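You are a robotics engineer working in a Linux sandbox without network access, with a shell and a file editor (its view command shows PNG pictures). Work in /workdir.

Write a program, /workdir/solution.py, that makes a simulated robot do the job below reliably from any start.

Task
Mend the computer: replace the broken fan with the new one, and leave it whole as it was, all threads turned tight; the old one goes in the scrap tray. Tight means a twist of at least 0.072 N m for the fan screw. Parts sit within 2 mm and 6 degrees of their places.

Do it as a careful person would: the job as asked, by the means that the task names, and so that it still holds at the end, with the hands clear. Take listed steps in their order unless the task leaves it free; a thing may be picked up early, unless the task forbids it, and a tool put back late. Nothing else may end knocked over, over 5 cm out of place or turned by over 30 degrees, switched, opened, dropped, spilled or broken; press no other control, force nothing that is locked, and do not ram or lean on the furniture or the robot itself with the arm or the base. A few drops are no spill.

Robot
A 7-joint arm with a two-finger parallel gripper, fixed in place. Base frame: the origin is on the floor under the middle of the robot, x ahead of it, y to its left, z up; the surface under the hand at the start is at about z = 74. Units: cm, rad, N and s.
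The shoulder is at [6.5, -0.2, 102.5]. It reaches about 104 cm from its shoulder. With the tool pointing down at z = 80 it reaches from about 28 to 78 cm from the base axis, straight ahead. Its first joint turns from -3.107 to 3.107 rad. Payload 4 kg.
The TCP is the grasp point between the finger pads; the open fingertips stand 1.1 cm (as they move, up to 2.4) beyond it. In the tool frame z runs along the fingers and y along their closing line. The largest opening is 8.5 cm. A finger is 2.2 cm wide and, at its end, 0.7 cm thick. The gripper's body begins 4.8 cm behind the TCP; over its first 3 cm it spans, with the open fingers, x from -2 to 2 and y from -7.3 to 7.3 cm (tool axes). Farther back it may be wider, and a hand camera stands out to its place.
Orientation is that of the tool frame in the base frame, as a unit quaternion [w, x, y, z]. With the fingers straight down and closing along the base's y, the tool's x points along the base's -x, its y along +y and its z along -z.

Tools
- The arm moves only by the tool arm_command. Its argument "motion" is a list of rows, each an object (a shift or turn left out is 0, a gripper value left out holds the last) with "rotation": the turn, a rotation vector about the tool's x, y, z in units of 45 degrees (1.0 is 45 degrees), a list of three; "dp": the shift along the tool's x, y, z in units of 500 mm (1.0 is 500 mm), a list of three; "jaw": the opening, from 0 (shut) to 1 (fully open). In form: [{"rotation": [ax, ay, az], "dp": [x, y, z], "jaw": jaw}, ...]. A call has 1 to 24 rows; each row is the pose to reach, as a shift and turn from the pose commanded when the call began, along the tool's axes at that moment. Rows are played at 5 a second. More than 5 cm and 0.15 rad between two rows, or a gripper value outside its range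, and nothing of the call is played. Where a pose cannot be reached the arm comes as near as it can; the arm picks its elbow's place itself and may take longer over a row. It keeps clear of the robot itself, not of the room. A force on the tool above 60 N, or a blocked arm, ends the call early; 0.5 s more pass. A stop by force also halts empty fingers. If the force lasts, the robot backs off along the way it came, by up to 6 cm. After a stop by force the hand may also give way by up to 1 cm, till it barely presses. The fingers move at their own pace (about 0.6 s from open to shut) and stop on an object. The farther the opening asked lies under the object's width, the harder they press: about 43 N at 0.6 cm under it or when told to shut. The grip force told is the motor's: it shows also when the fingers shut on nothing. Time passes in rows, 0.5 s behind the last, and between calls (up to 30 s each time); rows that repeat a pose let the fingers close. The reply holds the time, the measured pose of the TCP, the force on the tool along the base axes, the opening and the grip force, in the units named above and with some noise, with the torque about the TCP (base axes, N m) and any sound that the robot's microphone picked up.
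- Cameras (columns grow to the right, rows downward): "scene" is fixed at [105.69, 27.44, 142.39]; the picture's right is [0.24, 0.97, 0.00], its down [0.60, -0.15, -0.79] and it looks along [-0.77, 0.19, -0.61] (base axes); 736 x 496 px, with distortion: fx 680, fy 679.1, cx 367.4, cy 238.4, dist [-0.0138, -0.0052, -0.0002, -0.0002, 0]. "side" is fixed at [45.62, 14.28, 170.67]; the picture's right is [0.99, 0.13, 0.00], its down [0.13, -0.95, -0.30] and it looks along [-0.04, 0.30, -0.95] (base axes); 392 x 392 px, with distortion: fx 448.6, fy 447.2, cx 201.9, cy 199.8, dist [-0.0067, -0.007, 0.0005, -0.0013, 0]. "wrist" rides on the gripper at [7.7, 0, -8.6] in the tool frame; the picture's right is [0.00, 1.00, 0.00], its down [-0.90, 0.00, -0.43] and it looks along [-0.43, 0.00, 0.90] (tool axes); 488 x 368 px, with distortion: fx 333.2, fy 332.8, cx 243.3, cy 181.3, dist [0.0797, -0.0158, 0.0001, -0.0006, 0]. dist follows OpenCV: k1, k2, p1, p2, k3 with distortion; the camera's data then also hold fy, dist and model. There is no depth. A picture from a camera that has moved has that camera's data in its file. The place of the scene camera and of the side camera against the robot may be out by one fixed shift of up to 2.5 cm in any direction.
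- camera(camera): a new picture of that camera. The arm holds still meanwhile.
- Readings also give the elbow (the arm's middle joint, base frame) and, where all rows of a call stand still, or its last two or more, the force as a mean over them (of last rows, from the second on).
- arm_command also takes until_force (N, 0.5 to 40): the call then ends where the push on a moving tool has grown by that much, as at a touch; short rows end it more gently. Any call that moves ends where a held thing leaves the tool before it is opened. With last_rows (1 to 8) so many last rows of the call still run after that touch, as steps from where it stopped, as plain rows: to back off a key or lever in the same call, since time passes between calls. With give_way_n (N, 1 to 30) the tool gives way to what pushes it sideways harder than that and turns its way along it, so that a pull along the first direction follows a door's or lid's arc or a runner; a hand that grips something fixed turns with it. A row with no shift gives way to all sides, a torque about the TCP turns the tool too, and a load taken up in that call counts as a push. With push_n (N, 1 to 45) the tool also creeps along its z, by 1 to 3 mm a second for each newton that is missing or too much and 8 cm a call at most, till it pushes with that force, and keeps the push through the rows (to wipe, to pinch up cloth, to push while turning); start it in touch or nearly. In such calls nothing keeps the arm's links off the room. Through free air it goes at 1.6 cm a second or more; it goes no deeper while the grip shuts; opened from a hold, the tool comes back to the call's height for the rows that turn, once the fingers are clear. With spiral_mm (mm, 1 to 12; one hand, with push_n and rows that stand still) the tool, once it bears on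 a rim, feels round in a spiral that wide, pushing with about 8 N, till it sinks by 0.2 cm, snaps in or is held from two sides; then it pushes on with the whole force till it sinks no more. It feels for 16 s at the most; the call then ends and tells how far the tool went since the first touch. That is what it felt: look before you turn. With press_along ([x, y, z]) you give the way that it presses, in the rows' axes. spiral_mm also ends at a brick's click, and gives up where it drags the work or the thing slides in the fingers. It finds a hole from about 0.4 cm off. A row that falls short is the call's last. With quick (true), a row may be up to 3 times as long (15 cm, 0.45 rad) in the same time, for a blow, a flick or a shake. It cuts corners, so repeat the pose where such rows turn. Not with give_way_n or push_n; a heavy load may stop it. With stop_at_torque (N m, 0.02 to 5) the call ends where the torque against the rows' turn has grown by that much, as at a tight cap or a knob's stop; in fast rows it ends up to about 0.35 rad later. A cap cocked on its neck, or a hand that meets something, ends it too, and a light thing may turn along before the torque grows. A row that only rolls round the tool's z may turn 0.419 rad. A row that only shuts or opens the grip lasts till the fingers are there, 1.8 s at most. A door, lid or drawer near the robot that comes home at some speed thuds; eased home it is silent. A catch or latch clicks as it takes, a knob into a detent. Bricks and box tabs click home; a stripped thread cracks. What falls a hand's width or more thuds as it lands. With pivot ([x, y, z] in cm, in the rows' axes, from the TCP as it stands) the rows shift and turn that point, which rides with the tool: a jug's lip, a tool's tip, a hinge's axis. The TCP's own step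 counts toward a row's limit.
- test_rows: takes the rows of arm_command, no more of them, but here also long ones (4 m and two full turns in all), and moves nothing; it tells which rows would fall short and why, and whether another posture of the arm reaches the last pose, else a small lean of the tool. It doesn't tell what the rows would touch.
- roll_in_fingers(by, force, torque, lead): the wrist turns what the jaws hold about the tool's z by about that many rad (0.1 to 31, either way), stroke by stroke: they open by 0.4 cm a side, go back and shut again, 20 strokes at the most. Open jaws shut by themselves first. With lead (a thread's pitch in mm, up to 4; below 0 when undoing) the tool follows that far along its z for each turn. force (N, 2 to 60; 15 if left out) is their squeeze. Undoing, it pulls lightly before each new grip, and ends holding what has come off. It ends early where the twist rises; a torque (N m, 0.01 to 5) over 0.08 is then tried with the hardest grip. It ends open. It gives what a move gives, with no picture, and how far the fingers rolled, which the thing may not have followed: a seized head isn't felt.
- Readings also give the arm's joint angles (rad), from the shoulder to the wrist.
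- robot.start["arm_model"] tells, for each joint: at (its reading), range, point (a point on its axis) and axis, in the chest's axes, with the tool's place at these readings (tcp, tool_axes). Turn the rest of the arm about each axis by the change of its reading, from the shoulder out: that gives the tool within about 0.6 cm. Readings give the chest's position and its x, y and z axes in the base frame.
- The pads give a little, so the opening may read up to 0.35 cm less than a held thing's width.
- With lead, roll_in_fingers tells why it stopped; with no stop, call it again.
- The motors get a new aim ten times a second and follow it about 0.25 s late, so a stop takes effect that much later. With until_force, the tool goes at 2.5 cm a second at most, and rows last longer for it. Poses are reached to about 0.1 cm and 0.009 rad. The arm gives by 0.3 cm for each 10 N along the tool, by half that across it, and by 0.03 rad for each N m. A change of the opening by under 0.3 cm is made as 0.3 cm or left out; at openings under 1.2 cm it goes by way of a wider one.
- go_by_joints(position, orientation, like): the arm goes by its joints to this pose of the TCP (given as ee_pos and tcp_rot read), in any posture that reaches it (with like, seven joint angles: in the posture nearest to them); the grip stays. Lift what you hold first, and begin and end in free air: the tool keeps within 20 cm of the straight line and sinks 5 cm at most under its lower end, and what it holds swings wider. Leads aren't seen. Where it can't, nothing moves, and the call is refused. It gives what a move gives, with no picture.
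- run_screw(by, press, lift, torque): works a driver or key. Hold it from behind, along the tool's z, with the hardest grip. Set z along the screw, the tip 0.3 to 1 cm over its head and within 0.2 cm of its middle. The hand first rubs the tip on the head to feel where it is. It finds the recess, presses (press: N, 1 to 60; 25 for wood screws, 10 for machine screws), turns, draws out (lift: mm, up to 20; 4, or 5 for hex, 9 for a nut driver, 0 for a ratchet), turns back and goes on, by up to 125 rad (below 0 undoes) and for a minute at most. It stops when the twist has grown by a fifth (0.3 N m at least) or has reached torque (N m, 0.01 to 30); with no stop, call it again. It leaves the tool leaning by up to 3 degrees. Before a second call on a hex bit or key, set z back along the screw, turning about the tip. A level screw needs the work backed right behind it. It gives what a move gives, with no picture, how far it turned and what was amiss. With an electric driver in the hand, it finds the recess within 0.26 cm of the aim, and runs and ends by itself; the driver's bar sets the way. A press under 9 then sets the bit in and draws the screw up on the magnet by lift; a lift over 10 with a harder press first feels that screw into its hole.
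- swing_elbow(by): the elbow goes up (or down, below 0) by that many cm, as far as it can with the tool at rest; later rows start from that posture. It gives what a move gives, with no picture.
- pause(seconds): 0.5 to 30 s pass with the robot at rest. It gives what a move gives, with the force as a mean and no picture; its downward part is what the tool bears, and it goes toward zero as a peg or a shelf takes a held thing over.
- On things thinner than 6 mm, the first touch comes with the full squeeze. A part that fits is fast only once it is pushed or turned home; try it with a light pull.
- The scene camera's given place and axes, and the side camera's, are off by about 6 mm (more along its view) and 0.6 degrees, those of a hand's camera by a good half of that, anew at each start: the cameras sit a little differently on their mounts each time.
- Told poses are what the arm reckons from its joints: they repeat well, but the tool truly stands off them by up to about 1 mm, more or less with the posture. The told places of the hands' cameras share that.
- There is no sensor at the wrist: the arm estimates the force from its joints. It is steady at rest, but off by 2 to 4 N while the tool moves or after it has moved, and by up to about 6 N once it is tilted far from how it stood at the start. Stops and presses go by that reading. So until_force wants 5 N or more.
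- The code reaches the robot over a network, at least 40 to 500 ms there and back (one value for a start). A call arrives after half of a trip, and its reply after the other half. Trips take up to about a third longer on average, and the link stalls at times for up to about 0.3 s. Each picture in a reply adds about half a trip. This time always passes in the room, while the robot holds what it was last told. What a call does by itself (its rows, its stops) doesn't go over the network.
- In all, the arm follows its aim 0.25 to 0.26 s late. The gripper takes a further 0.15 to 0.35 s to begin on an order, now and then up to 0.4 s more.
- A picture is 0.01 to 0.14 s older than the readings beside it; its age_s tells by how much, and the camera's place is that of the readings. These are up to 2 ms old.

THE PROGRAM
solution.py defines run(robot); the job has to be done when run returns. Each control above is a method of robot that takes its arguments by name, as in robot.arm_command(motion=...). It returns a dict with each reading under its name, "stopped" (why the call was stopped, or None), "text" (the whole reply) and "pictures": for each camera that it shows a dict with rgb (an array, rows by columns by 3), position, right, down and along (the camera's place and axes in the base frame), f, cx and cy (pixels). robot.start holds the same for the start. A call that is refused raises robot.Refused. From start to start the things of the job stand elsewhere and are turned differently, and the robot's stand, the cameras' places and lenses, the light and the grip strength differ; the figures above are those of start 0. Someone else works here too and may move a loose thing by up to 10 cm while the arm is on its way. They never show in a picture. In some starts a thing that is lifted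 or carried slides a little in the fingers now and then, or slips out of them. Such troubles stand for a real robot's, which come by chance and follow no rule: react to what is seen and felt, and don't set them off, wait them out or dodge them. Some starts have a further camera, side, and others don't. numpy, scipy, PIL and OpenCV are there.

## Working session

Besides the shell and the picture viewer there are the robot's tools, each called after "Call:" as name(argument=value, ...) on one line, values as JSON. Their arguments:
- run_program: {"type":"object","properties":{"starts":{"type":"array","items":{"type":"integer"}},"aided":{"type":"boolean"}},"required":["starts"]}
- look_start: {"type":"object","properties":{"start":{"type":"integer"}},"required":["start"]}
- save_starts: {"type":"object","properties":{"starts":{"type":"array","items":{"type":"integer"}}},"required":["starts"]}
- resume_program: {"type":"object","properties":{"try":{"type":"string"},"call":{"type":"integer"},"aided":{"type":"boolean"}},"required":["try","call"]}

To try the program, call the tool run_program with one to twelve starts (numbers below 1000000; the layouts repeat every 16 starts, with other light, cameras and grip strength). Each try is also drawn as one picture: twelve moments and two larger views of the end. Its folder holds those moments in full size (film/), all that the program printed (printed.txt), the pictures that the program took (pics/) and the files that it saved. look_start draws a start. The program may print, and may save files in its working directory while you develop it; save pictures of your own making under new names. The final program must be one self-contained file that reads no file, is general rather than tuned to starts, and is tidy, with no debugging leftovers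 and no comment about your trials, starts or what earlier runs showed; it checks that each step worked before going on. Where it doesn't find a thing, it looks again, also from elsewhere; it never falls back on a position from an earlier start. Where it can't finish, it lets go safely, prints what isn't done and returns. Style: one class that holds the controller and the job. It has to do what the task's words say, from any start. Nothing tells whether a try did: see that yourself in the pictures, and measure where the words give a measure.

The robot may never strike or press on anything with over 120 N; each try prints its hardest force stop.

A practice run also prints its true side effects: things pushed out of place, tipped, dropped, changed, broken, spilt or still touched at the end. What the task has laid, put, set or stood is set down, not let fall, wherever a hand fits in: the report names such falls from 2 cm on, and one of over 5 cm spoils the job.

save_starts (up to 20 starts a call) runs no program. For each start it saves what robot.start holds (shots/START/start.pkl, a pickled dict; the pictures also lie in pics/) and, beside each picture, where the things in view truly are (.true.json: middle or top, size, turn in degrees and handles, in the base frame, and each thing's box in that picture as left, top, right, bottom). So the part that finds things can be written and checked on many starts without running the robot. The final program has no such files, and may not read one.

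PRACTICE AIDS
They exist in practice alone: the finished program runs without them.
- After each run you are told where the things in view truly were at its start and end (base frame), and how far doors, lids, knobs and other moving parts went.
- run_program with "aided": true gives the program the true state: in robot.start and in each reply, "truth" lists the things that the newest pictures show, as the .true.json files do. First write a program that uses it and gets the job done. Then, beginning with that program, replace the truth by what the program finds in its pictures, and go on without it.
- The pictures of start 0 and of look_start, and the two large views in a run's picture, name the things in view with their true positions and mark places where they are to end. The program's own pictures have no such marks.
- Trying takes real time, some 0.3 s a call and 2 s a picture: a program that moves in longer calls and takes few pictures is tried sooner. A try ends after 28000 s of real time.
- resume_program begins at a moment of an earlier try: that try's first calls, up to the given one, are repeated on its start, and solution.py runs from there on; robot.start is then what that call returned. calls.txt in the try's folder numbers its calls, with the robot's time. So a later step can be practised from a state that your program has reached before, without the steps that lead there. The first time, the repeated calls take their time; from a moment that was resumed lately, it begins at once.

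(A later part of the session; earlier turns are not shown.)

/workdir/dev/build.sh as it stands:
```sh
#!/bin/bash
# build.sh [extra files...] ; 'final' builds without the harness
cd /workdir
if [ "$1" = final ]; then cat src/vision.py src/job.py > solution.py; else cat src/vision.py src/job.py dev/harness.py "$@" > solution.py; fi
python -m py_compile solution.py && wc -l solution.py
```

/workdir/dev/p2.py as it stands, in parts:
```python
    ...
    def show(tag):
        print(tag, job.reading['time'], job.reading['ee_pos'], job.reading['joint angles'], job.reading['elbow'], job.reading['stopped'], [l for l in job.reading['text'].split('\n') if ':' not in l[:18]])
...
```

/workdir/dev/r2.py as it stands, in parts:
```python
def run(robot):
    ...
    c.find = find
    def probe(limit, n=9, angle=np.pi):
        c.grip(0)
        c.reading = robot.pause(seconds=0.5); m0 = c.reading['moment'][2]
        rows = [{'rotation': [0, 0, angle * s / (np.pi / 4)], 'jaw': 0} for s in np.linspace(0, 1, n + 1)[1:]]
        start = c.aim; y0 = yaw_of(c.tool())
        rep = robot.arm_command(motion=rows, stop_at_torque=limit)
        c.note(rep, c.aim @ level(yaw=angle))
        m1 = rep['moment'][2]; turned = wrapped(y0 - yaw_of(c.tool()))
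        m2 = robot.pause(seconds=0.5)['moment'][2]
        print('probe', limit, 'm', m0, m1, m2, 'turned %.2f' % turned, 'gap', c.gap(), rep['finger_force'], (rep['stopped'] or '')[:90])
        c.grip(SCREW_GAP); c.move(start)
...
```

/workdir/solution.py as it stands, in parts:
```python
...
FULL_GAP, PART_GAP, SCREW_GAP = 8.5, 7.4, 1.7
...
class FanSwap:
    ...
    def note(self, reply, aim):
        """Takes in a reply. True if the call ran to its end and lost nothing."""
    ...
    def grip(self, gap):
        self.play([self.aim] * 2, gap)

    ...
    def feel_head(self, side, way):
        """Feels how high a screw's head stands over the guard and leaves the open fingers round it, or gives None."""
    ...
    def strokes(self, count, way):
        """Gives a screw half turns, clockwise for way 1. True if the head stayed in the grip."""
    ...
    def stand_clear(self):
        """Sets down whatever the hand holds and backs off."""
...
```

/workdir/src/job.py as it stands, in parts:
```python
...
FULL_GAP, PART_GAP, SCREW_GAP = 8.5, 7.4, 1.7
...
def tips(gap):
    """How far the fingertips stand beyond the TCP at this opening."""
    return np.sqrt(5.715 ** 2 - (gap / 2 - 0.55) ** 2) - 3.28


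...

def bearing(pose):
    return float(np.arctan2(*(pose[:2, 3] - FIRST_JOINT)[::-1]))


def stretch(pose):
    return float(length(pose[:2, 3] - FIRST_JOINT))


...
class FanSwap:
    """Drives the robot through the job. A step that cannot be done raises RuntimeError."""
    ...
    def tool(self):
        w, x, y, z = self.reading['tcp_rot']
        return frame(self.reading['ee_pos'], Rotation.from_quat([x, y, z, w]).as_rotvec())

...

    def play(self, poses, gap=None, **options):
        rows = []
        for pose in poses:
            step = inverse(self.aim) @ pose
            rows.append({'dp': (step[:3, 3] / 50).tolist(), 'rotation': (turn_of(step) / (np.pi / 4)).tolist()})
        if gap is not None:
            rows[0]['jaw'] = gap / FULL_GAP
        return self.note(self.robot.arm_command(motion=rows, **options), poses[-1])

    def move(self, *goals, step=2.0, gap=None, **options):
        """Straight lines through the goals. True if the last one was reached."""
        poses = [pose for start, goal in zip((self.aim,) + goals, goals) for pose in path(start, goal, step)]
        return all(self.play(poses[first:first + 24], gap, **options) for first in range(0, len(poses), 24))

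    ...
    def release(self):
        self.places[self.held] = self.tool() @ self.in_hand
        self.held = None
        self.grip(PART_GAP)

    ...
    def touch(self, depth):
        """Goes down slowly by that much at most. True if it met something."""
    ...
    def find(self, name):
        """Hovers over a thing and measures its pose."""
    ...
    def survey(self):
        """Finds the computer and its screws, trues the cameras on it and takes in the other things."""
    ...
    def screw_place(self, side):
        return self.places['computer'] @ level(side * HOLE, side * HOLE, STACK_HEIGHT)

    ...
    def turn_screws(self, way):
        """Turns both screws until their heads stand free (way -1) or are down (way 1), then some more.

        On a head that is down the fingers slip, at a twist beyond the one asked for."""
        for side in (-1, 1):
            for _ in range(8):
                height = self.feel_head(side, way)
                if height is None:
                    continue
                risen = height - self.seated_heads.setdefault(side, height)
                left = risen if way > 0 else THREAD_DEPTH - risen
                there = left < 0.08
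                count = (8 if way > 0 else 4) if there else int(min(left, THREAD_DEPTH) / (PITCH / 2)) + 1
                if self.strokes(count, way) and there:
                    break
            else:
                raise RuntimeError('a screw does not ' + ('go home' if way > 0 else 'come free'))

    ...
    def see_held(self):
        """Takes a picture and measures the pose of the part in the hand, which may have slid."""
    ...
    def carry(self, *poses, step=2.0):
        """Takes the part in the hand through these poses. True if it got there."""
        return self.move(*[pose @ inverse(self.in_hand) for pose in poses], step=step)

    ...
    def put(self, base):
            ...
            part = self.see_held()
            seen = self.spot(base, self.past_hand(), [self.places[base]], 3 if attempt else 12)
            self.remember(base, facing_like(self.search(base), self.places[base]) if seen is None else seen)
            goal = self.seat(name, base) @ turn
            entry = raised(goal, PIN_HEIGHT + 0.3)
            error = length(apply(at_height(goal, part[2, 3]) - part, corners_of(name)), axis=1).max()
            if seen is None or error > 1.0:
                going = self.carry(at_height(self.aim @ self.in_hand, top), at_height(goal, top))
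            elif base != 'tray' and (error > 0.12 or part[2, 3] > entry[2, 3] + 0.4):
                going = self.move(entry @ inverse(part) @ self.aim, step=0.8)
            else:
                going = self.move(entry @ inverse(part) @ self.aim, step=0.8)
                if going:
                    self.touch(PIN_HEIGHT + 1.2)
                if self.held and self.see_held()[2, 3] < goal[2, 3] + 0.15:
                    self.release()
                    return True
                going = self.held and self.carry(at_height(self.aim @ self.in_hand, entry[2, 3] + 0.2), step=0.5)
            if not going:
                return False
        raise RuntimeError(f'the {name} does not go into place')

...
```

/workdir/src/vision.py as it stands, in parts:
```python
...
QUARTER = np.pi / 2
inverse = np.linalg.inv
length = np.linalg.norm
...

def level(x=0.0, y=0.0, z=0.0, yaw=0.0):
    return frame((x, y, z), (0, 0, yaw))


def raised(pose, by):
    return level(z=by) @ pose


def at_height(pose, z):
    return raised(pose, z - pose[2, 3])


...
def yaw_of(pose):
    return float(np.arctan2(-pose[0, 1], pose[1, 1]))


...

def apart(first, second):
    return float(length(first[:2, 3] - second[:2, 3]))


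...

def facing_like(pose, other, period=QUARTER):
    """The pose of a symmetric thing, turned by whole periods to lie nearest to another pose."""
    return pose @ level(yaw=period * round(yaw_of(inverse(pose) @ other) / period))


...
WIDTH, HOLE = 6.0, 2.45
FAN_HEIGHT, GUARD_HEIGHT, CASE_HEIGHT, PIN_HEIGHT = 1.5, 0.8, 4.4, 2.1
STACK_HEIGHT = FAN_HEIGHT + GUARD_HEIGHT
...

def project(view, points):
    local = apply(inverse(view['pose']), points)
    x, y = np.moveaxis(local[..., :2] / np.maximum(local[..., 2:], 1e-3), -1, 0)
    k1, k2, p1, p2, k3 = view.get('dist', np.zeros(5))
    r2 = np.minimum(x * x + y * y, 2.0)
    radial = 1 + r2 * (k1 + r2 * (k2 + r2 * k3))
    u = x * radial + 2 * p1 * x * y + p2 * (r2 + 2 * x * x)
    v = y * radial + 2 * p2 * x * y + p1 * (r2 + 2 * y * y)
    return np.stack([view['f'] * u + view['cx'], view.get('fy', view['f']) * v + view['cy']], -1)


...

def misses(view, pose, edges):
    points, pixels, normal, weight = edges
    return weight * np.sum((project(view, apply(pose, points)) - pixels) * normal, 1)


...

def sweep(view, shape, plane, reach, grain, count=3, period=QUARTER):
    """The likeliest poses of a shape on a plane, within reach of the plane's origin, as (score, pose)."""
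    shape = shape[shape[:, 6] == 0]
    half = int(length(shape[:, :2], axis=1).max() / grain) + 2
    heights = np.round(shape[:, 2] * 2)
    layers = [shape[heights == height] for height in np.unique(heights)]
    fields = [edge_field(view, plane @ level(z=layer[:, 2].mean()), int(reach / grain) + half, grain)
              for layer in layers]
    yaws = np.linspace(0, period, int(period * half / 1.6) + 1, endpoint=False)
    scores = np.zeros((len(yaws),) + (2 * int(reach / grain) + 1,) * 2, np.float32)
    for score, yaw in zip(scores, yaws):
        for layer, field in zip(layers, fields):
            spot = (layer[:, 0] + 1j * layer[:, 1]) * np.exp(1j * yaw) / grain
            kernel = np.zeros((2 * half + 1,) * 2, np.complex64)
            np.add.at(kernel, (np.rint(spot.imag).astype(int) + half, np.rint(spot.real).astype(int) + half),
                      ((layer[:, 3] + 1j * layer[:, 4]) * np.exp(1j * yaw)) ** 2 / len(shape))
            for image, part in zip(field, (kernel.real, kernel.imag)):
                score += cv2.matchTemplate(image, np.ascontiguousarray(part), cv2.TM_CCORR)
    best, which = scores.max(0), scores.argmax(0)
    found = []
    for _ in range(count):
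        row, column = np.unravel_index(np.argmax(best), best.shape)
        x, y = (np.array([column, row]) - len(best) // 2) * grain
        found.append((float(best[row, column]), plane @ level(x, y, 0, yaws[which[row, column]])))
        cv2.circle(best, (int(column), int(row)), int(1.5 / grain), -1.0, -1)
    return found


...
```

```bash
cd /workdir && python - <<'EOF'
v=open('src/vision.py').read()
v=v.replace('''def facing_like(pose, other, period=QUARTER):
    """The pose of a symmetric thing, turned by whole periods to lie nearest to another pose."""
    return pose @ level(yaw=period * round(yaw_of(inverse(pose) @ other) / period))''','''def facing_like(pose, other):
    """The pose of a square thing, turned by whole quarters to lie nearest to another pose."""
    return pose @ level(yaw=QUARTER * round(yaw_of(inverse(pose) @ other) / QUARTER))''')
v=v.replace("def sweep(view, shape, plane, reach, grain, count=3, period=QUARTER):","def sweep(view, shape, plane, reach, grain, count=3):")
v=v.replace("yaws = np.linspace(0, period, int(period * half / 1.6) + 1, endpoint=False)","yaws = np.linspace(0, QUARTER, int(QUARTER * half / 1.6) + 1, endpoint=False)")
v=v.replace('''def level(x=0.0, y=0.0, z=0.0, yaw=0.0):
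''','''def level(x=0.0, y=0.0, z=0.0, yaw=0.0):
    """A pose that is turned about the vertical only."""
''')
v=v.replace('''def apart(first, second):
''','''def apart(first, second):
    """The distance between two poses, seen from above."""
''')
v=v.replace('''def project(view, points):
''','''def project(view, points):
    """The pixels at which points of the base frame show."""
''')
v=v.replace('''def misses(view, pose, edges):
''','''def misses(view, pose, edges):
    """By how many pixels a shape at this pose lies off the edges found, each by its weight."""
''')
open('src/vision.py','w').write(v)
j=open('src/job.py').read()
a=j.index("            elif base != 'tray' and (error > 0.12"); b=j.index("            if not going:\n                return False\n        raise RuntimeError(f'the {name} does not go into place')")
j=j[:a]+'''            else:
                going = self.move(entry @ inverse(part) @ self.aim, step=0.8)
                lined_up = error < 0.12 and part[2, 3] < entry[2, 3] + 0.4
                if going and (lined_up or base == 'tray'):
                    self.touch(PIN_HEIGHT + 1.2)
                    if self.held and self.see_held()[2, 3] < goal[2, 3] + 0.15:
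                        self.release()
                        return True
                    going = self.held and self.carry(at_height(self.aim @ self.in_hand, entry[2, 3] + 0.2), step=0.5)
'''+j[b:]
j=j.replace('''def bearing(pose):
''','''def bearing(pose):
    """The direction of a pose from the first joint."""
''')
j=j.replace('''def stretch(pose):
''','''def stretch(pose):
    """The distance of a pose from the first joint's axis."""
''')
j=j.replace('''    def play(self, poses, gap=None, **options):
''','''    def play(self, poses, gap=None, **options):
        """Sends poses of the tool, given in the base frame, as the rows of one call."""
''')
j=j.replace('''        """Turns both screws until their heads stand free (way -1) or are down (way 1), then some more.

        On a head that is down the fingers slip, at a twist beyond the one asked for."""''','''        """Turns both screws until their heads stand free (way -1) or are down (way 1), then some more.

        The last strokes on a head that is down draw it up till the hardest grip slips, like a torque clutch."""''')
open('src/job.py','w').write(j)
EOF
dev/build.sh final && awk 'length>120{print FILENAME": "FNR": "length}' solution.py
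```

```text
940 solution.py
```

Call:
run_program(starts=[1000,1001,1002,1003,1004,1005,1006,1007,1008,1009,1010,1011])

```text
start 1000: the program ran to its end; ended at 1004 s after 390 calls; force stops 0; side effects: none; picture: runs/050_start1000/film.png
truly, at the start (base frame, cm): new fan middle [26.6, 44.3, 74.7], turned 38.0 degrees; finger guard middle [50.0, 52.9, 80.3], turned 0.0 degrees; fan screw middle [47.6, 50.4, 79.5], turned 0.0 degrees; fan screw middle [52.5, 55.3, 79.5], turned 0.0 degrees; broken fan middle [50.0, 52.9, 79.1], turned 0.0 degrees; scrap tray top [28.8, 64.0, 74.4], turned -5.0 degrees; mini computer middle [50.0, 52.9, 77.2], turned 0.0 degrees; yellow cross screwdriver middle [69.2, 48.2, 75.5], turned 23.0 degrees
truly, at the end (base frame, cm): new fan middle [50.1, 52.9, 79.1], turned 0.0 degrees; finger guard middle [50.1, 52.8, 80.3], turned 0.0 degrees; fan screw middle [47.6, 50.4, 79.5], turned 122.0 degrees; fan screw middle [52.5, 55.3, 79.5], turned 131.0 degrees; broken fan middle [29.0, 64.0, 75.1], turned 85.0 degrees; scrap tray top [28.8, 64.0, 74.4], turned -5.0 degrees; scrap tray middle [28.8, 64.0, 75.1], turned -5.0 degrees; mini computer middle [50.1, 52.8, 77.2], turned 0.0 degrees; leaflet middle [63.2, 78.8, 87.3], turned 20.0 degrees
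The new fan is fitted, its screws are tight and the old one lies in the tray.

start 1001: the program ran to its end; ended at 966 s after 345 calls; force stops 0; side effects: none; picture: runs/050_start1001/film.png
truly, at the start (base frame, cm): new fan middle [29.5, 37.2, 74.7], turned -95.0 degrees; finger guard middle [50.0, 42.9, 80.3], turned 0.0 degrees; fan screw middle [47.6, 40.4, 79.5], turned 0.0 degrees; fan screw middle [52.5, 45.3, 79.5], turned 0.0 degrees; broken fan middle [50.0, 42.9, 79.1], turned 0.0 degrees; scrap tray top [29.3, 52.0, 74.4], turned -6.0 degrees
truly, at the end (base frame, cm): new fan middle [50.1, 43.1, 79.1], turned 180.0 degrees; finger guard middle [50.0, 43.0, 80.3], turned 0.0 degrees; fan screw middle [47.6, 40.6, 79.5], turned 121.0 degrees; fan screw middle [52.5, 45.5, 79.5], turned 118.0 degrees; broken fan middle [29.6, 52.1, 75.1], turned 84.0 degrees; scrap tray top [29.3, 52.0, 74.4], turned -6.0 degrees; scrap tray middle [29.3, 52.0, 75.1], turned -6.0 degrees; mini computer middle [50.0, 43.0, 77.2], turned 0.0 degrees; leaflet middle [49.1, 77.9, 87.3], turned -3.0 degrees; yellow cross screwdriver middle [67.5, 37.4, 75.5], turned 25.0 degrees
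The new fan is fitted, its screws are tight and the old one lies in the tray.

start 1002: the program ran to its end; ended at 917 s after 346 calls; force stops 0; side effects: none; picture: runs/050_start1002/film.png
truly, at the start (base frame, cm): new fan middle [30.4, 29.8, 74.7], turned 25.0 degrees; finger guard middle [45.0, 37.9, 80.3], turned 0.0 degrees; fan screw middle [42.6, 35.4, 79.5], turned 0.0 degrees; fan screw middle [47.5, 40.3, 79.5], turned 0.0 degrees; broken fan middle [45.0, 37.9, 79.1], turned 0.0 degrees; scrap tray top [25.4, 47.5, 74.4], turned -82.0 degrees; mini computer middle [45.0, 37.9, 77.2], turned 0.0 degrees; scrap tray middle [25.4, 47.5, 75.1], turned -82.0 degrees; yellow cross screwdriver middle [61.4, 32.8, 75.5], turned 28.0 degrees
truly, at the end (base frame, cm): new fan middle [45.0, 37.9, 79.1], turned 0.0 degrees; finger guard middle [45.0, 37.9, 80.3], turned 0.0 degrees; fan screw middle [42.5, 35.5, 79.5], turned 136.0 degrees; fan screw middle [47.4, 40.3, 79.5], turned 155.0 degrees; broken fan middle [25.3, 47.3, 75.1], turned 8.0 degrees; scrap tray top [25.4, 47.5, 74.4], turned -82.0 degrees; scrap tray middle [25.4, 47.5, 75.1], turned -82.0 degrees; mini computer middle [45.0, 37.9, 77.2], turned 0.0 degrees; leaflet middle [48.9, 71.3, 87.3], turned 18.0 degrees; yellow cross screwdriver middle [61.4, 32.8, 75.5], turned 28.0 degrees
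The new fan is fitted, its screws are tight and the old one lies in the tray.

start 1003: the program ran to its end; ended at 955 s after 350 calls; force stops 0; side effects: none; picture: runs/050_start1003/film.png
truly, at the start (base frame, cm): new fan middle [26.5, 38.2, 74.7], turned 108.0 degrees; finger guard middle [40.0, 47.9, 80.3], turned 0.0 degrees; fan screw middle [37.6, 45.4, 79.5], turned 0.0 degrees; fan screw middle [42.5, 50.3, 79.5], turned 0.0 degrees; broken fan middle [40.0, 47.9, 79.1], turned 0.0 degrees; scrap tray top [24.0, 56.5, 74.4], turned -24.0 degrees; mini computer middle [40.0, 47.9, 77.2], turned 0.0 degrees; scrap tray middle [24.0, 56.5, 75.1], turned -24.0 degrees; yellow cross screwdriver middle [58.0, 42.4, 75.5], turned 36.0 degrees
truly, at the end (base frame, cm): new fan middle [39.9, 48.0, 79.1], turned 90.0 degrees; finger guard middle [39.9, 47.9, 80.3], turned 0.0 degrees; fan screw middle [37.5, 45.5, 79.5], turned 175.0 degrees; fan screw middle [42.4, 50.4, 79.5], turned 128.0 degrees; broken fan middle [23.6, 56.5, 75.1], turned 65.0 degrees; scrap tray top [24.0, 56.5, 74.4], turned -24.0 degrees; scrap tray middle [24.0, 56.5, 75.1], turned -24.0 degrees; mini computer middle [40.0, 48.0, 77.2], turned 0.0 degrees; leaflet middle [36.3, 80.5, 87.3], turned -13.0 degrees; yellow cross screwdriver middle [58.0, 42.4, 75.5], turned 36.0 degrees
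The new fan is fitted, its screws are tight and the old one lies in the tray.

start 1004: the program ran to its end; ended at 926 s after 355 calls; force stops 0; side effects: none; picture: runs/050_start1004/film.png
truly, at the start (base frame, cm): new fan middle [25.0, 35.6, 74.7], turned 178.0 degrees; finger guard middle [45.0, 42.9, 80.3], turned 0.0 degrees; fan screw middle [42.6, 40.4, 79.5], turned 0.0 degrees; fan screw middle [47.5, 45.3, 79.5], turned 0.0 degrees; broken fan middle [45.0, 42.9, 79.1], turned 0.0 degrees; scrap tray top [26.0, 51.5, 74.4], turned -27.0 degrees; mini computer middle [45.0, 42.9, 77.2], turned 0.0 degrees; yellow cross screwdriver middle [62.1, 38.0, 75.5], turned 35.0 degrees; scrap tray middle [26.0, 51.5, 75.1], turned -27.0 degrees
truly, at the end (base frame, cm): new fan middle [45.0, 42.9, 79.1], turned -180.0 degrees; finger guard middle [45.0, 42.9, 80.3], turned 0.0 degrees; fan screw middle [42.5, 40.4, 79.5], turned 105.0 degrees; fan screw middle [47.4, 45.4, 79.5], turned 119.0 degrees; broken fan middle [26.2, 51.5, 75.1], turned 63.0 degrees; scrap tray top [26.0, 51.5, 74.4], turned -27.0 degrees; scrap tray middle [26.0, 51.5, 75.1], turned -27.0 degrees; mini computer middle [45.0, 42.9, 77.2], turned 0.0 degrees; leaflet middle [49.0, 76.0, 87.3], turned 14.0 degrees; yellow cross screwdriver middle [62.1, 38.0, 75.5], turned 35.0 degrees
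The new fan is fitted, its screws are tight and the old one lies in the tray.

start 1005: the program ran to its end; ended at 1060 s after 375 calls; force stops 0; side effects: none; picture: runs/050_start1005/film.png
truly, at the start (base frame, cm): new fan middle [39.6, 40.0, 74.7], turned -134.0 degrees; finger guard middle [55.0, 47.9, 80.3], turned 0.0 degrees; fan screw middle [52.6, 45.4, 79.5], turned 0.0 degrees; fan screw middle [57.5, 50.3, 79.5], turned 0.0 degrees; broken fan middle [55.0, 47.9, 79.1], turned 0.0 degrees; scrap tray top [36.2, 52.5, 74.4], turned 82.0 degrees; mini computer middle [55.0, 47.9, 77.2], turned 0.0 degrees
truly, at the end (base frame, cm): new fan middle [55.1, 47.9, 79.1], turned 179.0 degrees; finger guard middle [55.1, 47.9, 80.3], turned -1.0 degrees; fan screw middle [52.6, 45.5, 79.5], turned 84.0 degrees; fan screw middle [57.5, 50.3, 79.5], turned 119.0 degrees; broken fan middle [36.4, 52.6, 75.1], turned 82.0 degrees; scrap tray top [36.2, 52.5, 74.4], turned 82.0 degrees; scrap tray middle [36.2, 52.5, 75.1], turned 82.0 degrees; mini computer middle [55.0, 47.9, 77.2], turned -1.0 degrees; leaflet middle [66.1, 68.7, 87.3], turned 6.0 degrees; yellow cross screwdriver middle [72.0, 43.4, 75.5], turned 28.0 degrees
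The new fan is fitted, its screws are tight and the old one lies in the tray.

start 1006: the program ran to its end; ended at 934 s after 337 calls; force stops 0; side effects: none; picture: runs/050_start1006/film.png
truly, at the start (base frame, cm): new fan middle [27.6, 33.3, 74.7], turned 21.0 degrees; finger guard middle [45.0, 37.9, 80.3], turned 0.0 degrees; fan screw middle [42.6, 35.4, 79.5], turned 0.0 degrees; fan screw middle [47.5, 40.3, 79.5], turned 0.0 degrees; broken fan middle [45.0, 37.9, 79.1], turned 0.0 degrees; scrap tray top [28.3, 46.7, 74.4], turned -13.0 degrees; scrap tray middle [28.3, 46.7, 75.1], turned -13.0 degrees; mini computer middle [45.0, 37.9, 77.2], turned 0.0 degrees
truly, at the end (base frame, cm): new fan middle [45.0, 38.0, 79.1], turned 0.0 degrees; finger guard middle [45.0, 37.9, 80.3], turned 0.0 degrees; fan screw middle [42.6, 35.5, 79.5], turned 150.0 degrees; fan screw middle [47.5, 40.4, 79.5], turned 128.0 degrees; broken fan middle [28.5, 46.8, 75.1], turned 77.0 degrees; scrap tray top [28.3, 46.7, 74.4], turned -13.0 degrees; scrap tray middle [28.3, 46.7, 75.1], turned -13.0 degrees; mini computer middle [45.0, 37.9, 77.2], turned 0.0 degrees; leaflet middle [44.4, 70.6, 87.3], turned 15.0 degrees; yellow cross screwdriver middle [66.0, 33.1, 75.5], turned 39.0 degrees
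The new fan is fitted, its screws are tight and the old one lies in the tray.

start 1007: the program ran to its end; ended at 1002 s after 343 calls; force stops 0; side effects: none; picture: runs/050_start1007/film.png
truly, at the start (base frame, cm): new fan middle [23.5, 30.4, 74.7], turned -105.0 degrees; finger guard middle [45.0, 37.9, 80.3], turned 0.0 degrees; fan screw middle [42.6, 35.4, 79.5], turned 0.0 degrees; fan screw middle [47.5, 40.3, 79.5], turned 0.0 degrees; broken fan middle [45.0, 37.9, 79.1], turned 0.0 degrees; scrap tray top [24.4, 43.6, 74.4], turned 7.0 degrees; scrap tray middle [24.4, 43.6, 75.1], turned 7.0 degrees; mini computer middle [45.0, 37.9, 77.2], turned 0.0 degrees; leaflet middle [40.2, 73.1, 87.3], turned 19.0 degrees; yellow cross screwdriver middle [66.2, 40.2, 75.5], turned 14.0 degrees
truly, at the end (base frame, cm): new fan middle [45.1, 38.0, 79.1], turned 180.0 degrees; finger guard middle [45.1, 38.0, 80.3], turned 0.0 degrees; fan screw middle [42.6, 35.6, 79.5], turned 121.0 degrees; fan screw middle [47.5, 40.4, 79.5], turned 96.0 degrees; broken fan middle [24.5, 43.5, 75.1], turned 7.0 degrees; scrap tray top [24.4, 43.6, 74.4], turned 7.0 degrees; scrap tray middle [24.4, 43.6, 75.1], turned 7.0 degrees; mini computer middle [45.0, 38.0, 77.2], turned 0.0 degrees; leaflet middle [40.2, 73.1, 87.3], turned 19.0 degrees
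The new fan is fitted, its screws are tight and the old one lies in the tray.

start 1008: the program ran to its end; ended at 1032 s after 375 calls; force stops 0; side effects: none; picture: runs/050_start1008/film.png
truly, at the start (base frame, cm): new fan middle [31.6, 34.4, 74.7], turned -76.0 degrees; finger guard middle [55.0, 42.9, 80.3], turned 0.0 degrees; fan screw middle [52.6, 40.4, 79.5], turned 0.0 degrees; fan screw middle [57.5, 45.3, 79.5], turned 0.0 degrees; broken fan middle [55.0, 42.9, 79.1], turned 0.0 degrees; scrap tray top [37.5, 57.7, 74.4], turned -18.0 degrees
truly, at the end (base frame, cm): new fan middle [55.0, 43.0, 79.1], turned -90.0 degrees; finger guard middle [55.0, 42.9, 80.3], turned 0.0 degrees; fan screw middle [52.5, 40.5, 79.5], turned 151.0 degrees; fan screw middle [57.4, 45.4, 79.5], turned 142.0 degrees; broken fan middle [37.8, 57.6, 75.1], turned 72.0 degrees; scrap tray top [37.5, 57.7, 74.4], turned -18.0 degrees; scrap tray middle [37.5, 57.7, 75.1], turned -18.0 degrees; leaflet middle [48.2, 79.1, 87.3], turned 2.0 degrees; mini computer middle [54.9, 43.0, 77.2], turned 0.0 degrees
The new fan is fitted, its screws are tight and the old one lies in the tray.

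start 1009: the program ran to its end; ended at 958 s after 327 calls; force stops 0; side effects: none; picture: runs/050_start1009/film.png
truly, at the start (base frame, cm): new fan middle [23.9, 44.5, 74.7], turned -155.0 degrees; finger guard middle [45.0, 47.9, 80.3], turned 0.0 degrees; fan screw middle [42.6, 45.4, 79.5], turned 0.0 degrees; fan screw middle [47.5, 50.3, 79.5], turned 0.0 degrees; broken fan middle [45.0, 47.9, 79.1], turned 0.0 degrees; scrap tray top [39.0, 62.6, 74.4], turned 0.0 degrees; mini computer middle [45.0, 47.9, 77.2], turned 0.0 degrees; yellow cross screwdriver middle [61.8, 43.1, 75.5], turned 25.0 degrees
truly, at the end (base frame, cm): new fan middle [45.1, 48.0, 79.1], turned 179.0 degrees; finger guard middle [45.1, 47.9, 80.3], turned -1.0 degrees; fan screw middle [42.6, 45.5, 79.5], turned 115.0 degrees; fan screw middle [47.6, 50.4, 79.5], turned 133.0 degrees; broken fan middle [39.1, 62.6, 75.1], turned 1.0 degrees; scrap tray top [39.0, 62.6, 74.4], turned 0.0 degrees; scrap tray middle [39.0, 62.6, 75.1], turned 0.0 degrees; mini computer middle [45.1, 48.0, 77.2], turned -1.0 degrees; leaflet middle [39.5, 81.4, 87.3], turned 3.0 degrees; yellow cross screwdriver middle [61.8, 43.1, 75.5], turned 25.0 degrees
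The new fan is fitted, its screws are tight and the old one lies in the tray.

start 1010: the program ran to its end; ended at 971 s after 342 calls; force stops 0; side effects: none; picture: runs/050_start1010/film.png
truly, at the start (base frame, cm): new fan middle [27.7, 36.4, 74.7], turned -85.0 degrees; finger guard middle [40.0, 37.9, 80.3], turned 0.0 degrees; fan screw middle [37.6, 35.4, 79.5], turned 0.0 degrees; fan screw middle [42.5, 40.3, 79.5], turned 0.0 degrees; broken fan middle [40.0, 37.9, 79.1], turned 0.0 degrees; scrap tray top [14.2, 39.8, 74.4], turned 175.0 degrees; yellow cross screwdriver middle [56.5, 32.5, 75.5], turned 31.0 degrees; mini computer middle [40.0, 37.9, 77.2], turned 0.0 degrees
truly, at the end (base frame, cm): new fan middle [40.1, 38.0, 79.1], turned -90.0 degrees; finger guard middle [40.1, 38.0, 80.3], turned 0.0 degrees; fan screw middle [37.6, 35.6, 79.5], turned 145.0 degrees; fan screw middle [42.5, 40.4, 79.5], turned 151.0 degrees; broken fan middle [14.5, 39.9, 75.1], turned 84.0 degrees; scrap tray top [14.2, 39.8, 74.4], turned 175.0 degrees; scrap tray middle [14.2, 39.8, 75.1], turned 175.0 degrees; leaflet middle [32.0, 60.9, 87.3], turned -5.0 degrees; mini computer middle [40.1, 38.0, 77.2], turned 0.0 degrees
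The new fan is fitted, its screws are tight and the old one lies in the tray.

start 1011: the program ran to its end; ended at 926 s after 354 calls; force stops 0; side effects: none; picture: runs/050_start1011/film.png
truly, at the start (base frame, cm): new fan middle [27.0, 31.4, 74.7], turned -58.0 degrees; finger guard middle [40.0, 37.9, 80.3], turned 0.0 degrees; fan screw middle [37.6, 35.4, 79.5], turned 0.0 degrees; fan screw middle [42.5, 40.3, 79.5], turned 0.0 degrees; broken fan middle [40.0, 37.9, 79.1], turned 0.0 degrees; scrap tray top [13.7, 35.8, 74.4], turned 177.0 degrees; scrap tray middle [13.7, 35.8, 75.1], turned 177.0 degrees; mini computer middle [40.0, 37.9, 77.2], turned 0.0 degrees; leaflet middle [45.9, 62.5, 87.3], turned -2.0 degrees
truly, at the end (base frame, cm): new fan middle [40.1, 38.0, 79.1], turned -90.0 degrees; finger guard middle [40.1, 37.9, 80.3], turned 0.0 degrees; fan screw middle [42.5, 40.4, 79.5], turned 140.0 degrees; broken fan middle [13.9, 36.0, 75.1], turned 87.0 degrees; scrap tray top [13.7, 35.8, 74.4], turned 177.0 degrees; scrap tray middle [13.7, 35.8, 75.1], turned 177.0 degrees; mini computer middle [40.1, 38.0, 77.2], turned -1.0 degrees; leaflet middle [45.9, 62.5, 87.3], turned -2.0 degrees
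The new fan is fitted, its screws are tight and the old one lies in the tray.
```

View /workdir/runs/050_start1011/film.png

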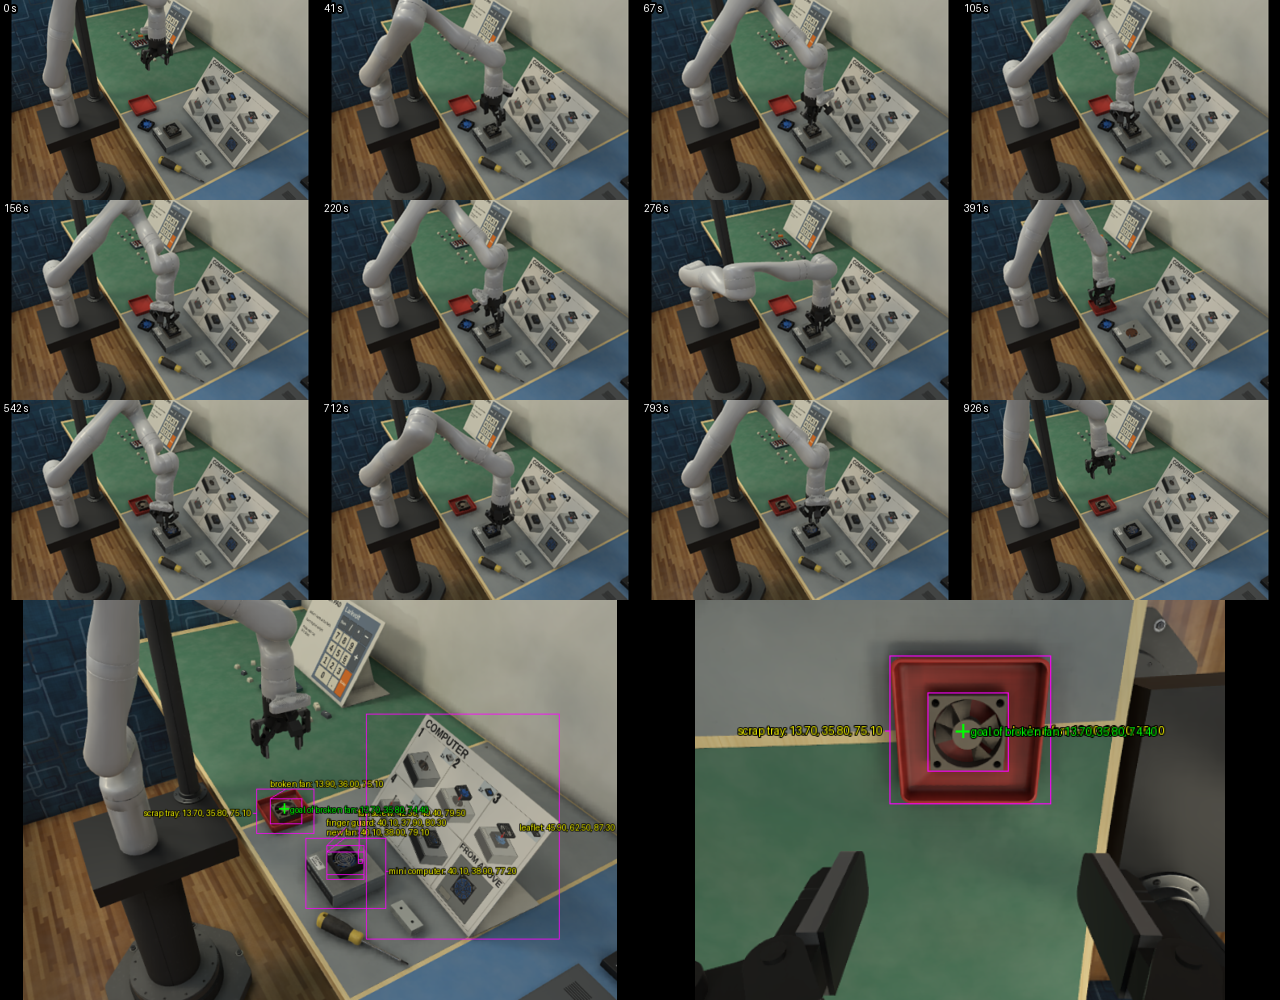

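```bash
cd /workdir && cp solution.py dev/final_050.py && python - <<'EOF'
s=open('dev/r2.py').read()
a=s.index('    def probe')
s=s[:a]+'''    def probe(angle, n):
        start = c.aim
        rows = [{'rotation': [0, 0, angle * s / (np.pi / 4)], 'jaw': 0} for s in np.r_[0, np.linspace(0, 1, n + 1)]]
        rep = robot.arm_command(motion=rows)
        c.note(rep, c.aim @ level(yaw=angle))
        a = rep['moment'][2]
        b = robot.pause(seconds=1)['moment'][2]
        c.grip(SCREW_GAP)
        d = robot.pause(seconds=2)['moment'][2]
        c.move(start)
        return a - d, b - d, a
    def stats(tag, angle, n, k=12):
        v = np.array([probe(angle, n) for _ in range(k)])
        print(tag, angle, 'mean', v.mean(0).round(3), 'sd', v.std(0).round(3), v[:, 0].round(2).tolist())
    for side in (-1,):
        print('h', c.feel_head(side, 1))
        stats('loose', 0.5, 2)
        c.strokes(8, 1)
        print('h', c.feel_head(side, 1))
        c.strokes(8, 1)
        stats('tight', 0.5, 2)
        stats('tight', 1.6, 4)
    c.stand_clear()
'''
open('dev/r4.py','w').write(s)
EOF
dev/build.sh dev/r4.py
```

```text
1021 solution.py
```

Call:
resume_program(try="runs/043_start68", call=279, aided=true)

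```text
start 68: the program ran to its end; ended at 1355 s after 244 calls; force stops 0; side effects: none; picture: runs/051_start68/film.png
truly, at the start (base frame, cm): new fan middle [25.6, 40.8, 74.7], turned -90.0 degrees; finger guard middle [50.0, 42.9, 80.3], turned 0.0 degrees; fan screw middle [47.6, 40.4, 79.5], turned 0.0 degrees; fan screw middle [52.5, 45.3, 79.5], turned 0.0 degrees; broken fan middle [50.0, 42.9, 79.1], turned 0.0 degrees; scrap tray top [33.2, 52.7, 74.4], turned 19.0 degrees; scrap tray middle [33.2, 52.7, 75.1], turned 19.0 degrees; mini computer middle [50.0, 42.9, 77.2], turned 0.0 degrees; leaflet middle [36.7, 74.8, 87.3], turned 5.0 degrees
truly, at the end (base frame, cm): new fan middle [50.0, 43.1, 79.1], turned -91.0 degrees; finger guard middle [50.0, 43.0, 80.3], turned -1.0 degrees; fan screw middle [47.5, 40.6, 79.5], turned 133.0 degrees; fan screw middle [52.5, 45.4, 79.9], turned -180.0 degrees; broken fan middle [33.1, 52.7, 75.1], turned -161.0 degrees; scrap tray top [33.1, 52.9, 74.4], turned 19.0 degrees; mini computer middle [50.0, 43.0, 77.2], turned -1.0 degrees; yellow cross screwdriver middle [66.9, 36.4, 75.5], turned 31.0 degrees; scrap tray middle [33.1, 52.9, 75.1], turned 19.0 degrees; leaflet middle [36.7, 74.8, 87.3], turned 5.0 degrees
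h 0.6886475587375003
loose 0.5 mean [ 0.007 -0.009  0.043] sd [0.082 0.078 0.101] [0.13, 0.06, 0.04, 0.04, 0.0, -0.11, -0.09, 0.08, 0.0, 0.03, 0.06, -0.16]
h 0.39864755873750823
tight 0.5 mean [ 0.012 -0.001  0.016] sd [0.056 0.055 0.113] [-0.01, -0.05, 0.06, 0.03, -0.09, -0.02, 0.05, -0.02, 0.01, 0.14, 0.0, 0.04]
tight 1.6 mean [-0.011 -0.027  0.018] sd [0.036 0.038 0.074] [-0.07, -0.03, -0.04, -0.02, 0.0, 0.0, -0.08, 0.03, 0.01, 0.01, 0.02, 0.04]
```

```bash
cd /workdir && cp dev/final_050.py solution.py; cat dev/e12.py; grep -l "closed" runs/*/printed.txt; for f in $(grep -l "closed" runs/*/printed.txt); do echo $f; cut -c1-200 $f | tail -22; done; ls runs/050_start1011/pics | tail -8
```

```text
def ts(d, S):
    t = d.tscrew(S)
    return t and (t['yaw'], t['foot_top_z'][1])
def run(robot):
    d = Dev(robot)
    C = np.array([t for t in robot.start['truth'] if t['name'] == 'finger guard'][0]['centre'][:2])
    S = C - 2.45
    R0 = down(-0.75*np.pi + np.pi/2)
    d.go([*S, 103], R0, tag='')
    d.go([*S, 89], R0, tag='')
    d.move([*S, 85], jaw=1.7/8.5, hold=3, tag='')
    d.move([*S, 83.1], step=0.4, hold=3, tag='')
    P = d.p.copy()
    out = []
    for k in range(24):
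        r = d.move(jaw=0, tag='')
        r1 = d.roll(np.pi, tag='')
        if 'heard' in r1['text']: print(r1['text'])
        d.move(jaw=1.7/8.5, tag='')
        d.roll(-np.pi, tag='')
        if k % 3 == 0: out.append((k, ts(d, S)))
    print('ff', r['finger_force'], out)
    for thr in (0.06, 0.1, 0.14, 0.18, 0.22, 0.26):
        res = {0: [], 1: []}
        for k in range(8):
            closed = k % 2
            d.move(P, R0, jaw=1.7/8.5, tag='')
            d.roll(0.1, tag='')
            if closed: d.move(jaw=0, tag='')
            Rb = d.R.copy()
            r = d.roll(1.0, rate=0.1, stop_at_torque=thr, tag='')
            res[closed].append(round(float(Rot.from_matrix(Rb.T @ d.R).as_rotvec()[2]), 2))
            d.move(jaw=1.7/8.5, tag='')
        print(thr, 'open', res[0], 'closed', res[1])
    print(ts(d, S))
    d.move([*S, 88], tag='')
runs/013_start3/printed.txt
runs/013_start9/printed.txt
runs/013_start3/printed.txt
ff 45.0 [(0, (-22.0, 81.1)), (3, (-27.0, 81.1)), (6, (-31.0, 81.1)), (9, (-38.0, 81.1)), (12, (-41.0, 81.1)), (15, (-45.0, 81.1)), (18, (-47.0, 81.1)), (21, (-52.0, 81.1))]
0.06 open [1.0, 0.05, 0.35, 1.0] closed [0.02, 0.23, 1.0, 0.02]
0.1 open [1.0, 0.16, 0.85, 1.0] closed [0.01, 1.0, 0.0, -0.0]
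0.14 open [0.05, 0.23, 1.0, 1.0] closed [0.13, 0.11, 0.26, 0.69]
0.18 open [1.0, 1.0, 0.19, 1.0] closed [0.05, 0.84, 0.62, 1.0]
0.22 open [1.0, 1.0, 1.0, 0.65] closed [1.0, 1.0, 0.05, 0.17]
0.26 open [1.0, 1.0, 1.0, 1.0] closed [1.0, 1.0, 0.04, 1.0]
(-78.0, 81.1)
runs/013_start9/printed.txt
ff 21.4 [(0, (-5.0, 81.1)), (3, (-17.0, 81.1)), (6, (-20.0, 81.1)), (9, (-23.0, 81.1)), (12, (-27.0, 81.1)), (15, (-30.0, 81.1)), (18, (-32.0, 81.1)), (21, (-34.0, 81.1))]
0.06 open [0.98, 1.0, 0.08, 1.0] closed [1.0, 1.0, 0.28, 0.06]
0.1 open [1.0, 1.0, 0.19, 1.0] closed [0.87, 0.2, 0.21, 0.24]
0.14 open [1.0, 1.0, 1.0, 1.0] closed [0.48, 0.41, 1.0, 1.0]
0.18 open [1.0, 1.0, 1.0, 1.0] closed [1.0, 0.33, 0.28, 1.0]
0.22 open [1.0, 1.0, 1.0, 1.0] closed [1.0, 1.0, 1.0, 1.0]
0.26 open [1.0, 1.0, 1.0, 1.0] closed [1.0, 1.0, 1.0, 1.0]
(-35.0, 81.1)
386_wrist.json
386_wrist.png
400_wrist.json
400_wrist.png
403_wrist.json
403_wrist.png
406_wrist.json
406_wrist.png
```

```bash
cd /workdir && cat > dev/r5.py <<'EOF'
def run(robot):
    c = FanSwap(robot)
    c.survey()
    def yaw(side):
        p = c.screw_place(side)[:2, 3]
        T = [t for t in robot.camera(camera='wrist')['truth'] if t['name'] == 'fan screw' and length(np.array(t['centre'][:2]) - p) < 1]
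        return T[0]['yaw'] if T else None
    # friction: slide the closed fingers down the sides of the stack
    comp = c.find('computer')
    g = at_height(c.aim, comp[2, 3] + STACK_HEIGHT + tips(WIDTH) - 0.9)
    g[:2, 3] = comp[:2, 3]
    c.move(g, step=0.5); c.grip(0)
    z0, f0 = c.tool()[2, 3], robot.pause(seconds=1)['contact_force'][2]
    out = []
    for k in range(1, 12):
        c.move(raised(g, -0.2 * k))
        out.append((round(z0 - c.tool()[2, 3], 2), round(c.reading['contact_force'][2] - f0, 1)))
        if z0 - c.tool()[2, 3] > 1.0 or c.reading['stopped'] or out[-1][1] > 45: break
    print('grip', c.reading['finger_force'], 'slide', [(float(a), float(b)) for a, b in out])
    c.move(c.tool()); c.grip(PART_GAP)
    # undo by three strokes, staying in the thread, and tighten as the job does
    for side in (-1, 1):
        h0 = c.feel_head(side, -1); c.strokes(3, -1)
        h1 = c.feel_head(side, 1); y1 = yaw(side); c.strokes(3, 1); y2 = yaw(side)
        ys = []
        for _ in range(4): c.strokes(2, 1); ys.append(yaw(side))
        print('h %.2f %.2f' % (h0, h1), 'undone', y1, 'back', y2, 'extra', ys)
    c.stand_clear()
EOF
dev/build.sh dev/r5.py
```

```text
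1015 solution.py
```

Call:
run_program(starts=[9,68,3], aided=true)

```text
start 9: the program ran to its end; ended at 488 s after 167 calls; force stops 0; side effects: none; picture: runs/052_start9/film.png
truly, at the start (base frame, cm): new fan middle [29.5, 37.2, 74.7], turned -95.0 degrees; finger guard middle [50.0, 42.9, 80.3], turned 0.0 degrees; fan screw middle [47.6, 40.4, 79.5], turned 0.0 degrees; fan screw middle [52.5, 45.3, 79.5], turned 0.0 degrees; broken fan middle [50.0, 42.9, 79.1], turned 0.0 degrees; scrap tray top [29.3, 52.0, 74.4], turned -6.0 degrees
truly, at the end (base frame, cm): new fan middle [29.5, 37.2, 74.7], turned -95.0 degrees; finger guard middle [50.2, 42.9, 80.3], turned 0.0 degrees; fan screw middle [47.7, 40.4, 79.5], turned -18.0 degrees; fan screw middle [52.6, 45.4, 79.5], turned -47.0 degrees; broken fan middle [50.2, 42.9, 79.1], turned 0.0 degrees; scrap tray top [29.3, 52.0, 74.4], turned -6.0 degrees; mini computer middle [50.1, 42.9, 77.2], turned 0.0 degrees; yellow cross screwdriver middle [67.5, 37.4, 75.5], turned 25.0 degrees; scrap tray middle [29.3, 52.0, 75.1], turned -6.0 degrees; leaflet middle [49.1, 77.9, 87.3], turned -3.0 degrees
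grip 21.8 slide [(0.0, 1.3), (0.0, 4.2), (0.01, 9.3), (0.01, 12.2), (0.01, 15.0), (0.01, 17.0), (0.02, 20.0), (0.07, 22.5), (0.09, 26.1), (0.17, 26.3), (0.87, 19.0)]
h 0.41 0.50 undone 163.0 back -2.0 extra [-12.0, -16.0, -19.0, -20.0]
h 0.38 0.46 undone 160.0 back -1.0 extra [-27.0, -38.0, -45.0, -47.0]

start 68: the program ran to its end; ended at 453 s after 167 calls; force stops 0; side effects: none; picture: runs/052_start68/film.png
truly, at the start (base frame, cm): new fan middle [25.6, 40.8, 74.7], turned -90.0 degrees; finger guard middle [50.0, 42.9, 80.3], turned 0.0 degrees; fan screw middle [47.6, 40.4, 79.5], turned 0.0 degrees; fan screw middle [52.5, 45.3, 79.5], turned 0.0 degrees; broken fan middle [50.0, 42.9, 79.1], turned 0.0 degrees; scrap tray top [33.2, 52.7, 74.4], turned 19.0 degrees; scrap tray middle [33.2, 52.7, 75.1], turned 19.0 degrees; mini computer middle [50.0, 42.9, 77.2], turned 0.0 degrees; leaflet middle [36.7, 74.8, 87.3], turned 5.0 degrees
truly, at the end (base frame, cm): new fan middle [25.6, 40.8, 74.7], turned -90.0 degrees; finger guard middle [50.1, 42.9, 80.3], turned 0.0 degrees; fan screw middle [47.7, 40.5, 79.5], turned -29.0 degrees; fan screw middle [52.6, 45.4, 79.5], turned -49.0 degrees; broken fan middle [50.2, 42.9, 79.1], turned 0.0 degrees; scrap tray top [33.2, 52.7, 74.4], turned 19.0 degrees; mini computer middle [50.1, 42.9, 77.2], turned 0.0 degrees; yellow cross screwdriver middle [66.9, 36.4, 75.5], turned 31.0 degrees; scrap tray middle [33.2, 52.7, 75.1], turned 19.0 degrees; leaflet middle [36.7, 74.8, 87.3], turned 5.0 degrees
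grip 22.0 slide [(0.0, 3.1), (0.01, 5.0), (0.01, 10.0), (0.01, 11.1), (0.01, 13.9), (0.01, 18.0), (0.01, 21.2), (0.02, 24.1), (0.05, 26.9), (0.08, 28.6), (0.15, 25.8)]
h 0.40 0.49 undone 177.0 back 6.0 extra [-18.0, -23.0, -27.0, -31.0]
h 0.37 0.49 undone 178.0 back 13.0 extra [-29.0, -43.0, -47.0, -49.0]

start 3: the program ran to its end; ended at 454 s after 167 calls; force stops 0; side effects: none; picture: runs/052_start3/film.png
truly, at the start (base frame, cm): new fan middle [27.0, 31.4, 74.7], turned -58.0 degrees; finger guard middle [40.0, 37.9, 80.3], turned 0.0 degrees; fan screw middle [42.5, 40.3, 79.5], turned 0.0 degrees; broken fan middle [40.0, 37.9, 79.1], turned 0.0 degrees; scrap tray top [13.7, 35.8, 74.4], turned 177.0 degrees; yellow cross screwdriver middle [56.9, 32.2, 75.5], turned 31.0 degrees; mini computer middle [40.0, 37.9, 77.2], turned 0.0 degrees
truly, at the end (base frame, cm): new fan middle [27.0, 31.4, 74.7], turned -58.0 degrees; finger guard middle [39.6, 37.8, 80.3], turned -2.0 degrees; fan screw middle [37.1, 35.3, 79.5], turned -49.0 degrees; fan screw middle [42.2, 40.1, 79.5], turned -24.0 degrees; broken fan middle [39.6, 37.8, 79.1], turned -2.0 degrees; scrap tray top [13.7, 35.8, 74.4], turned 177.0 degrees; mini computer middle [39.6, 37.7, 77.2], turned -2.0 degrees; yellow cross screwdriver middle [56.9, 32.2, 75.5], turned 31.0 degrees; leaflet middle [45.9, 62.5, 87.3], turned -2.0 degrees; scrap tray middle [13.7, 35.8, 75.1], turned 177.0 degrees
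grip 44.9 slide [(0.0, 2.6), (0.0, 8.4), (0.0, 10.9), (0.0, 15.8), (0.0, 18.6), (0.0, 22.9), (0.0, 26.2), (0.01, 30.7), (0.01, 33.6), (0.01, 38.0), (0.02, 40.8)]
h 0.37 0.48 undone 176.0 back -10.0 extra [-24.0, -26.0, -28.0, -30.0]
h 0.38 0.47 undone -180.0 back 0.0 extra [-34.0, -47.0, -48.0, -49.0]
```

View /workdir/runs/050_start1011/pics/403_wrist.png

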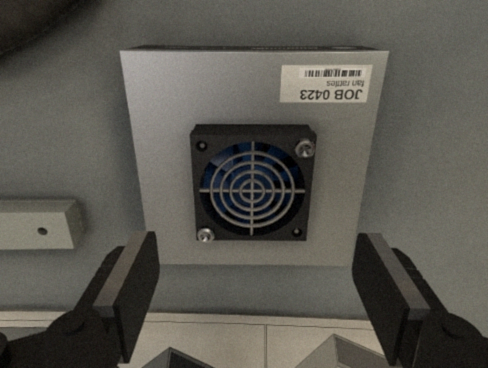

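```bash
cd /workdir && dev/build.sh final && cmp solution.py dev/final_050.py && cmp solution.py runs/050_start1000/solution.py && echo same
```

```text
940 solution.py
same
```

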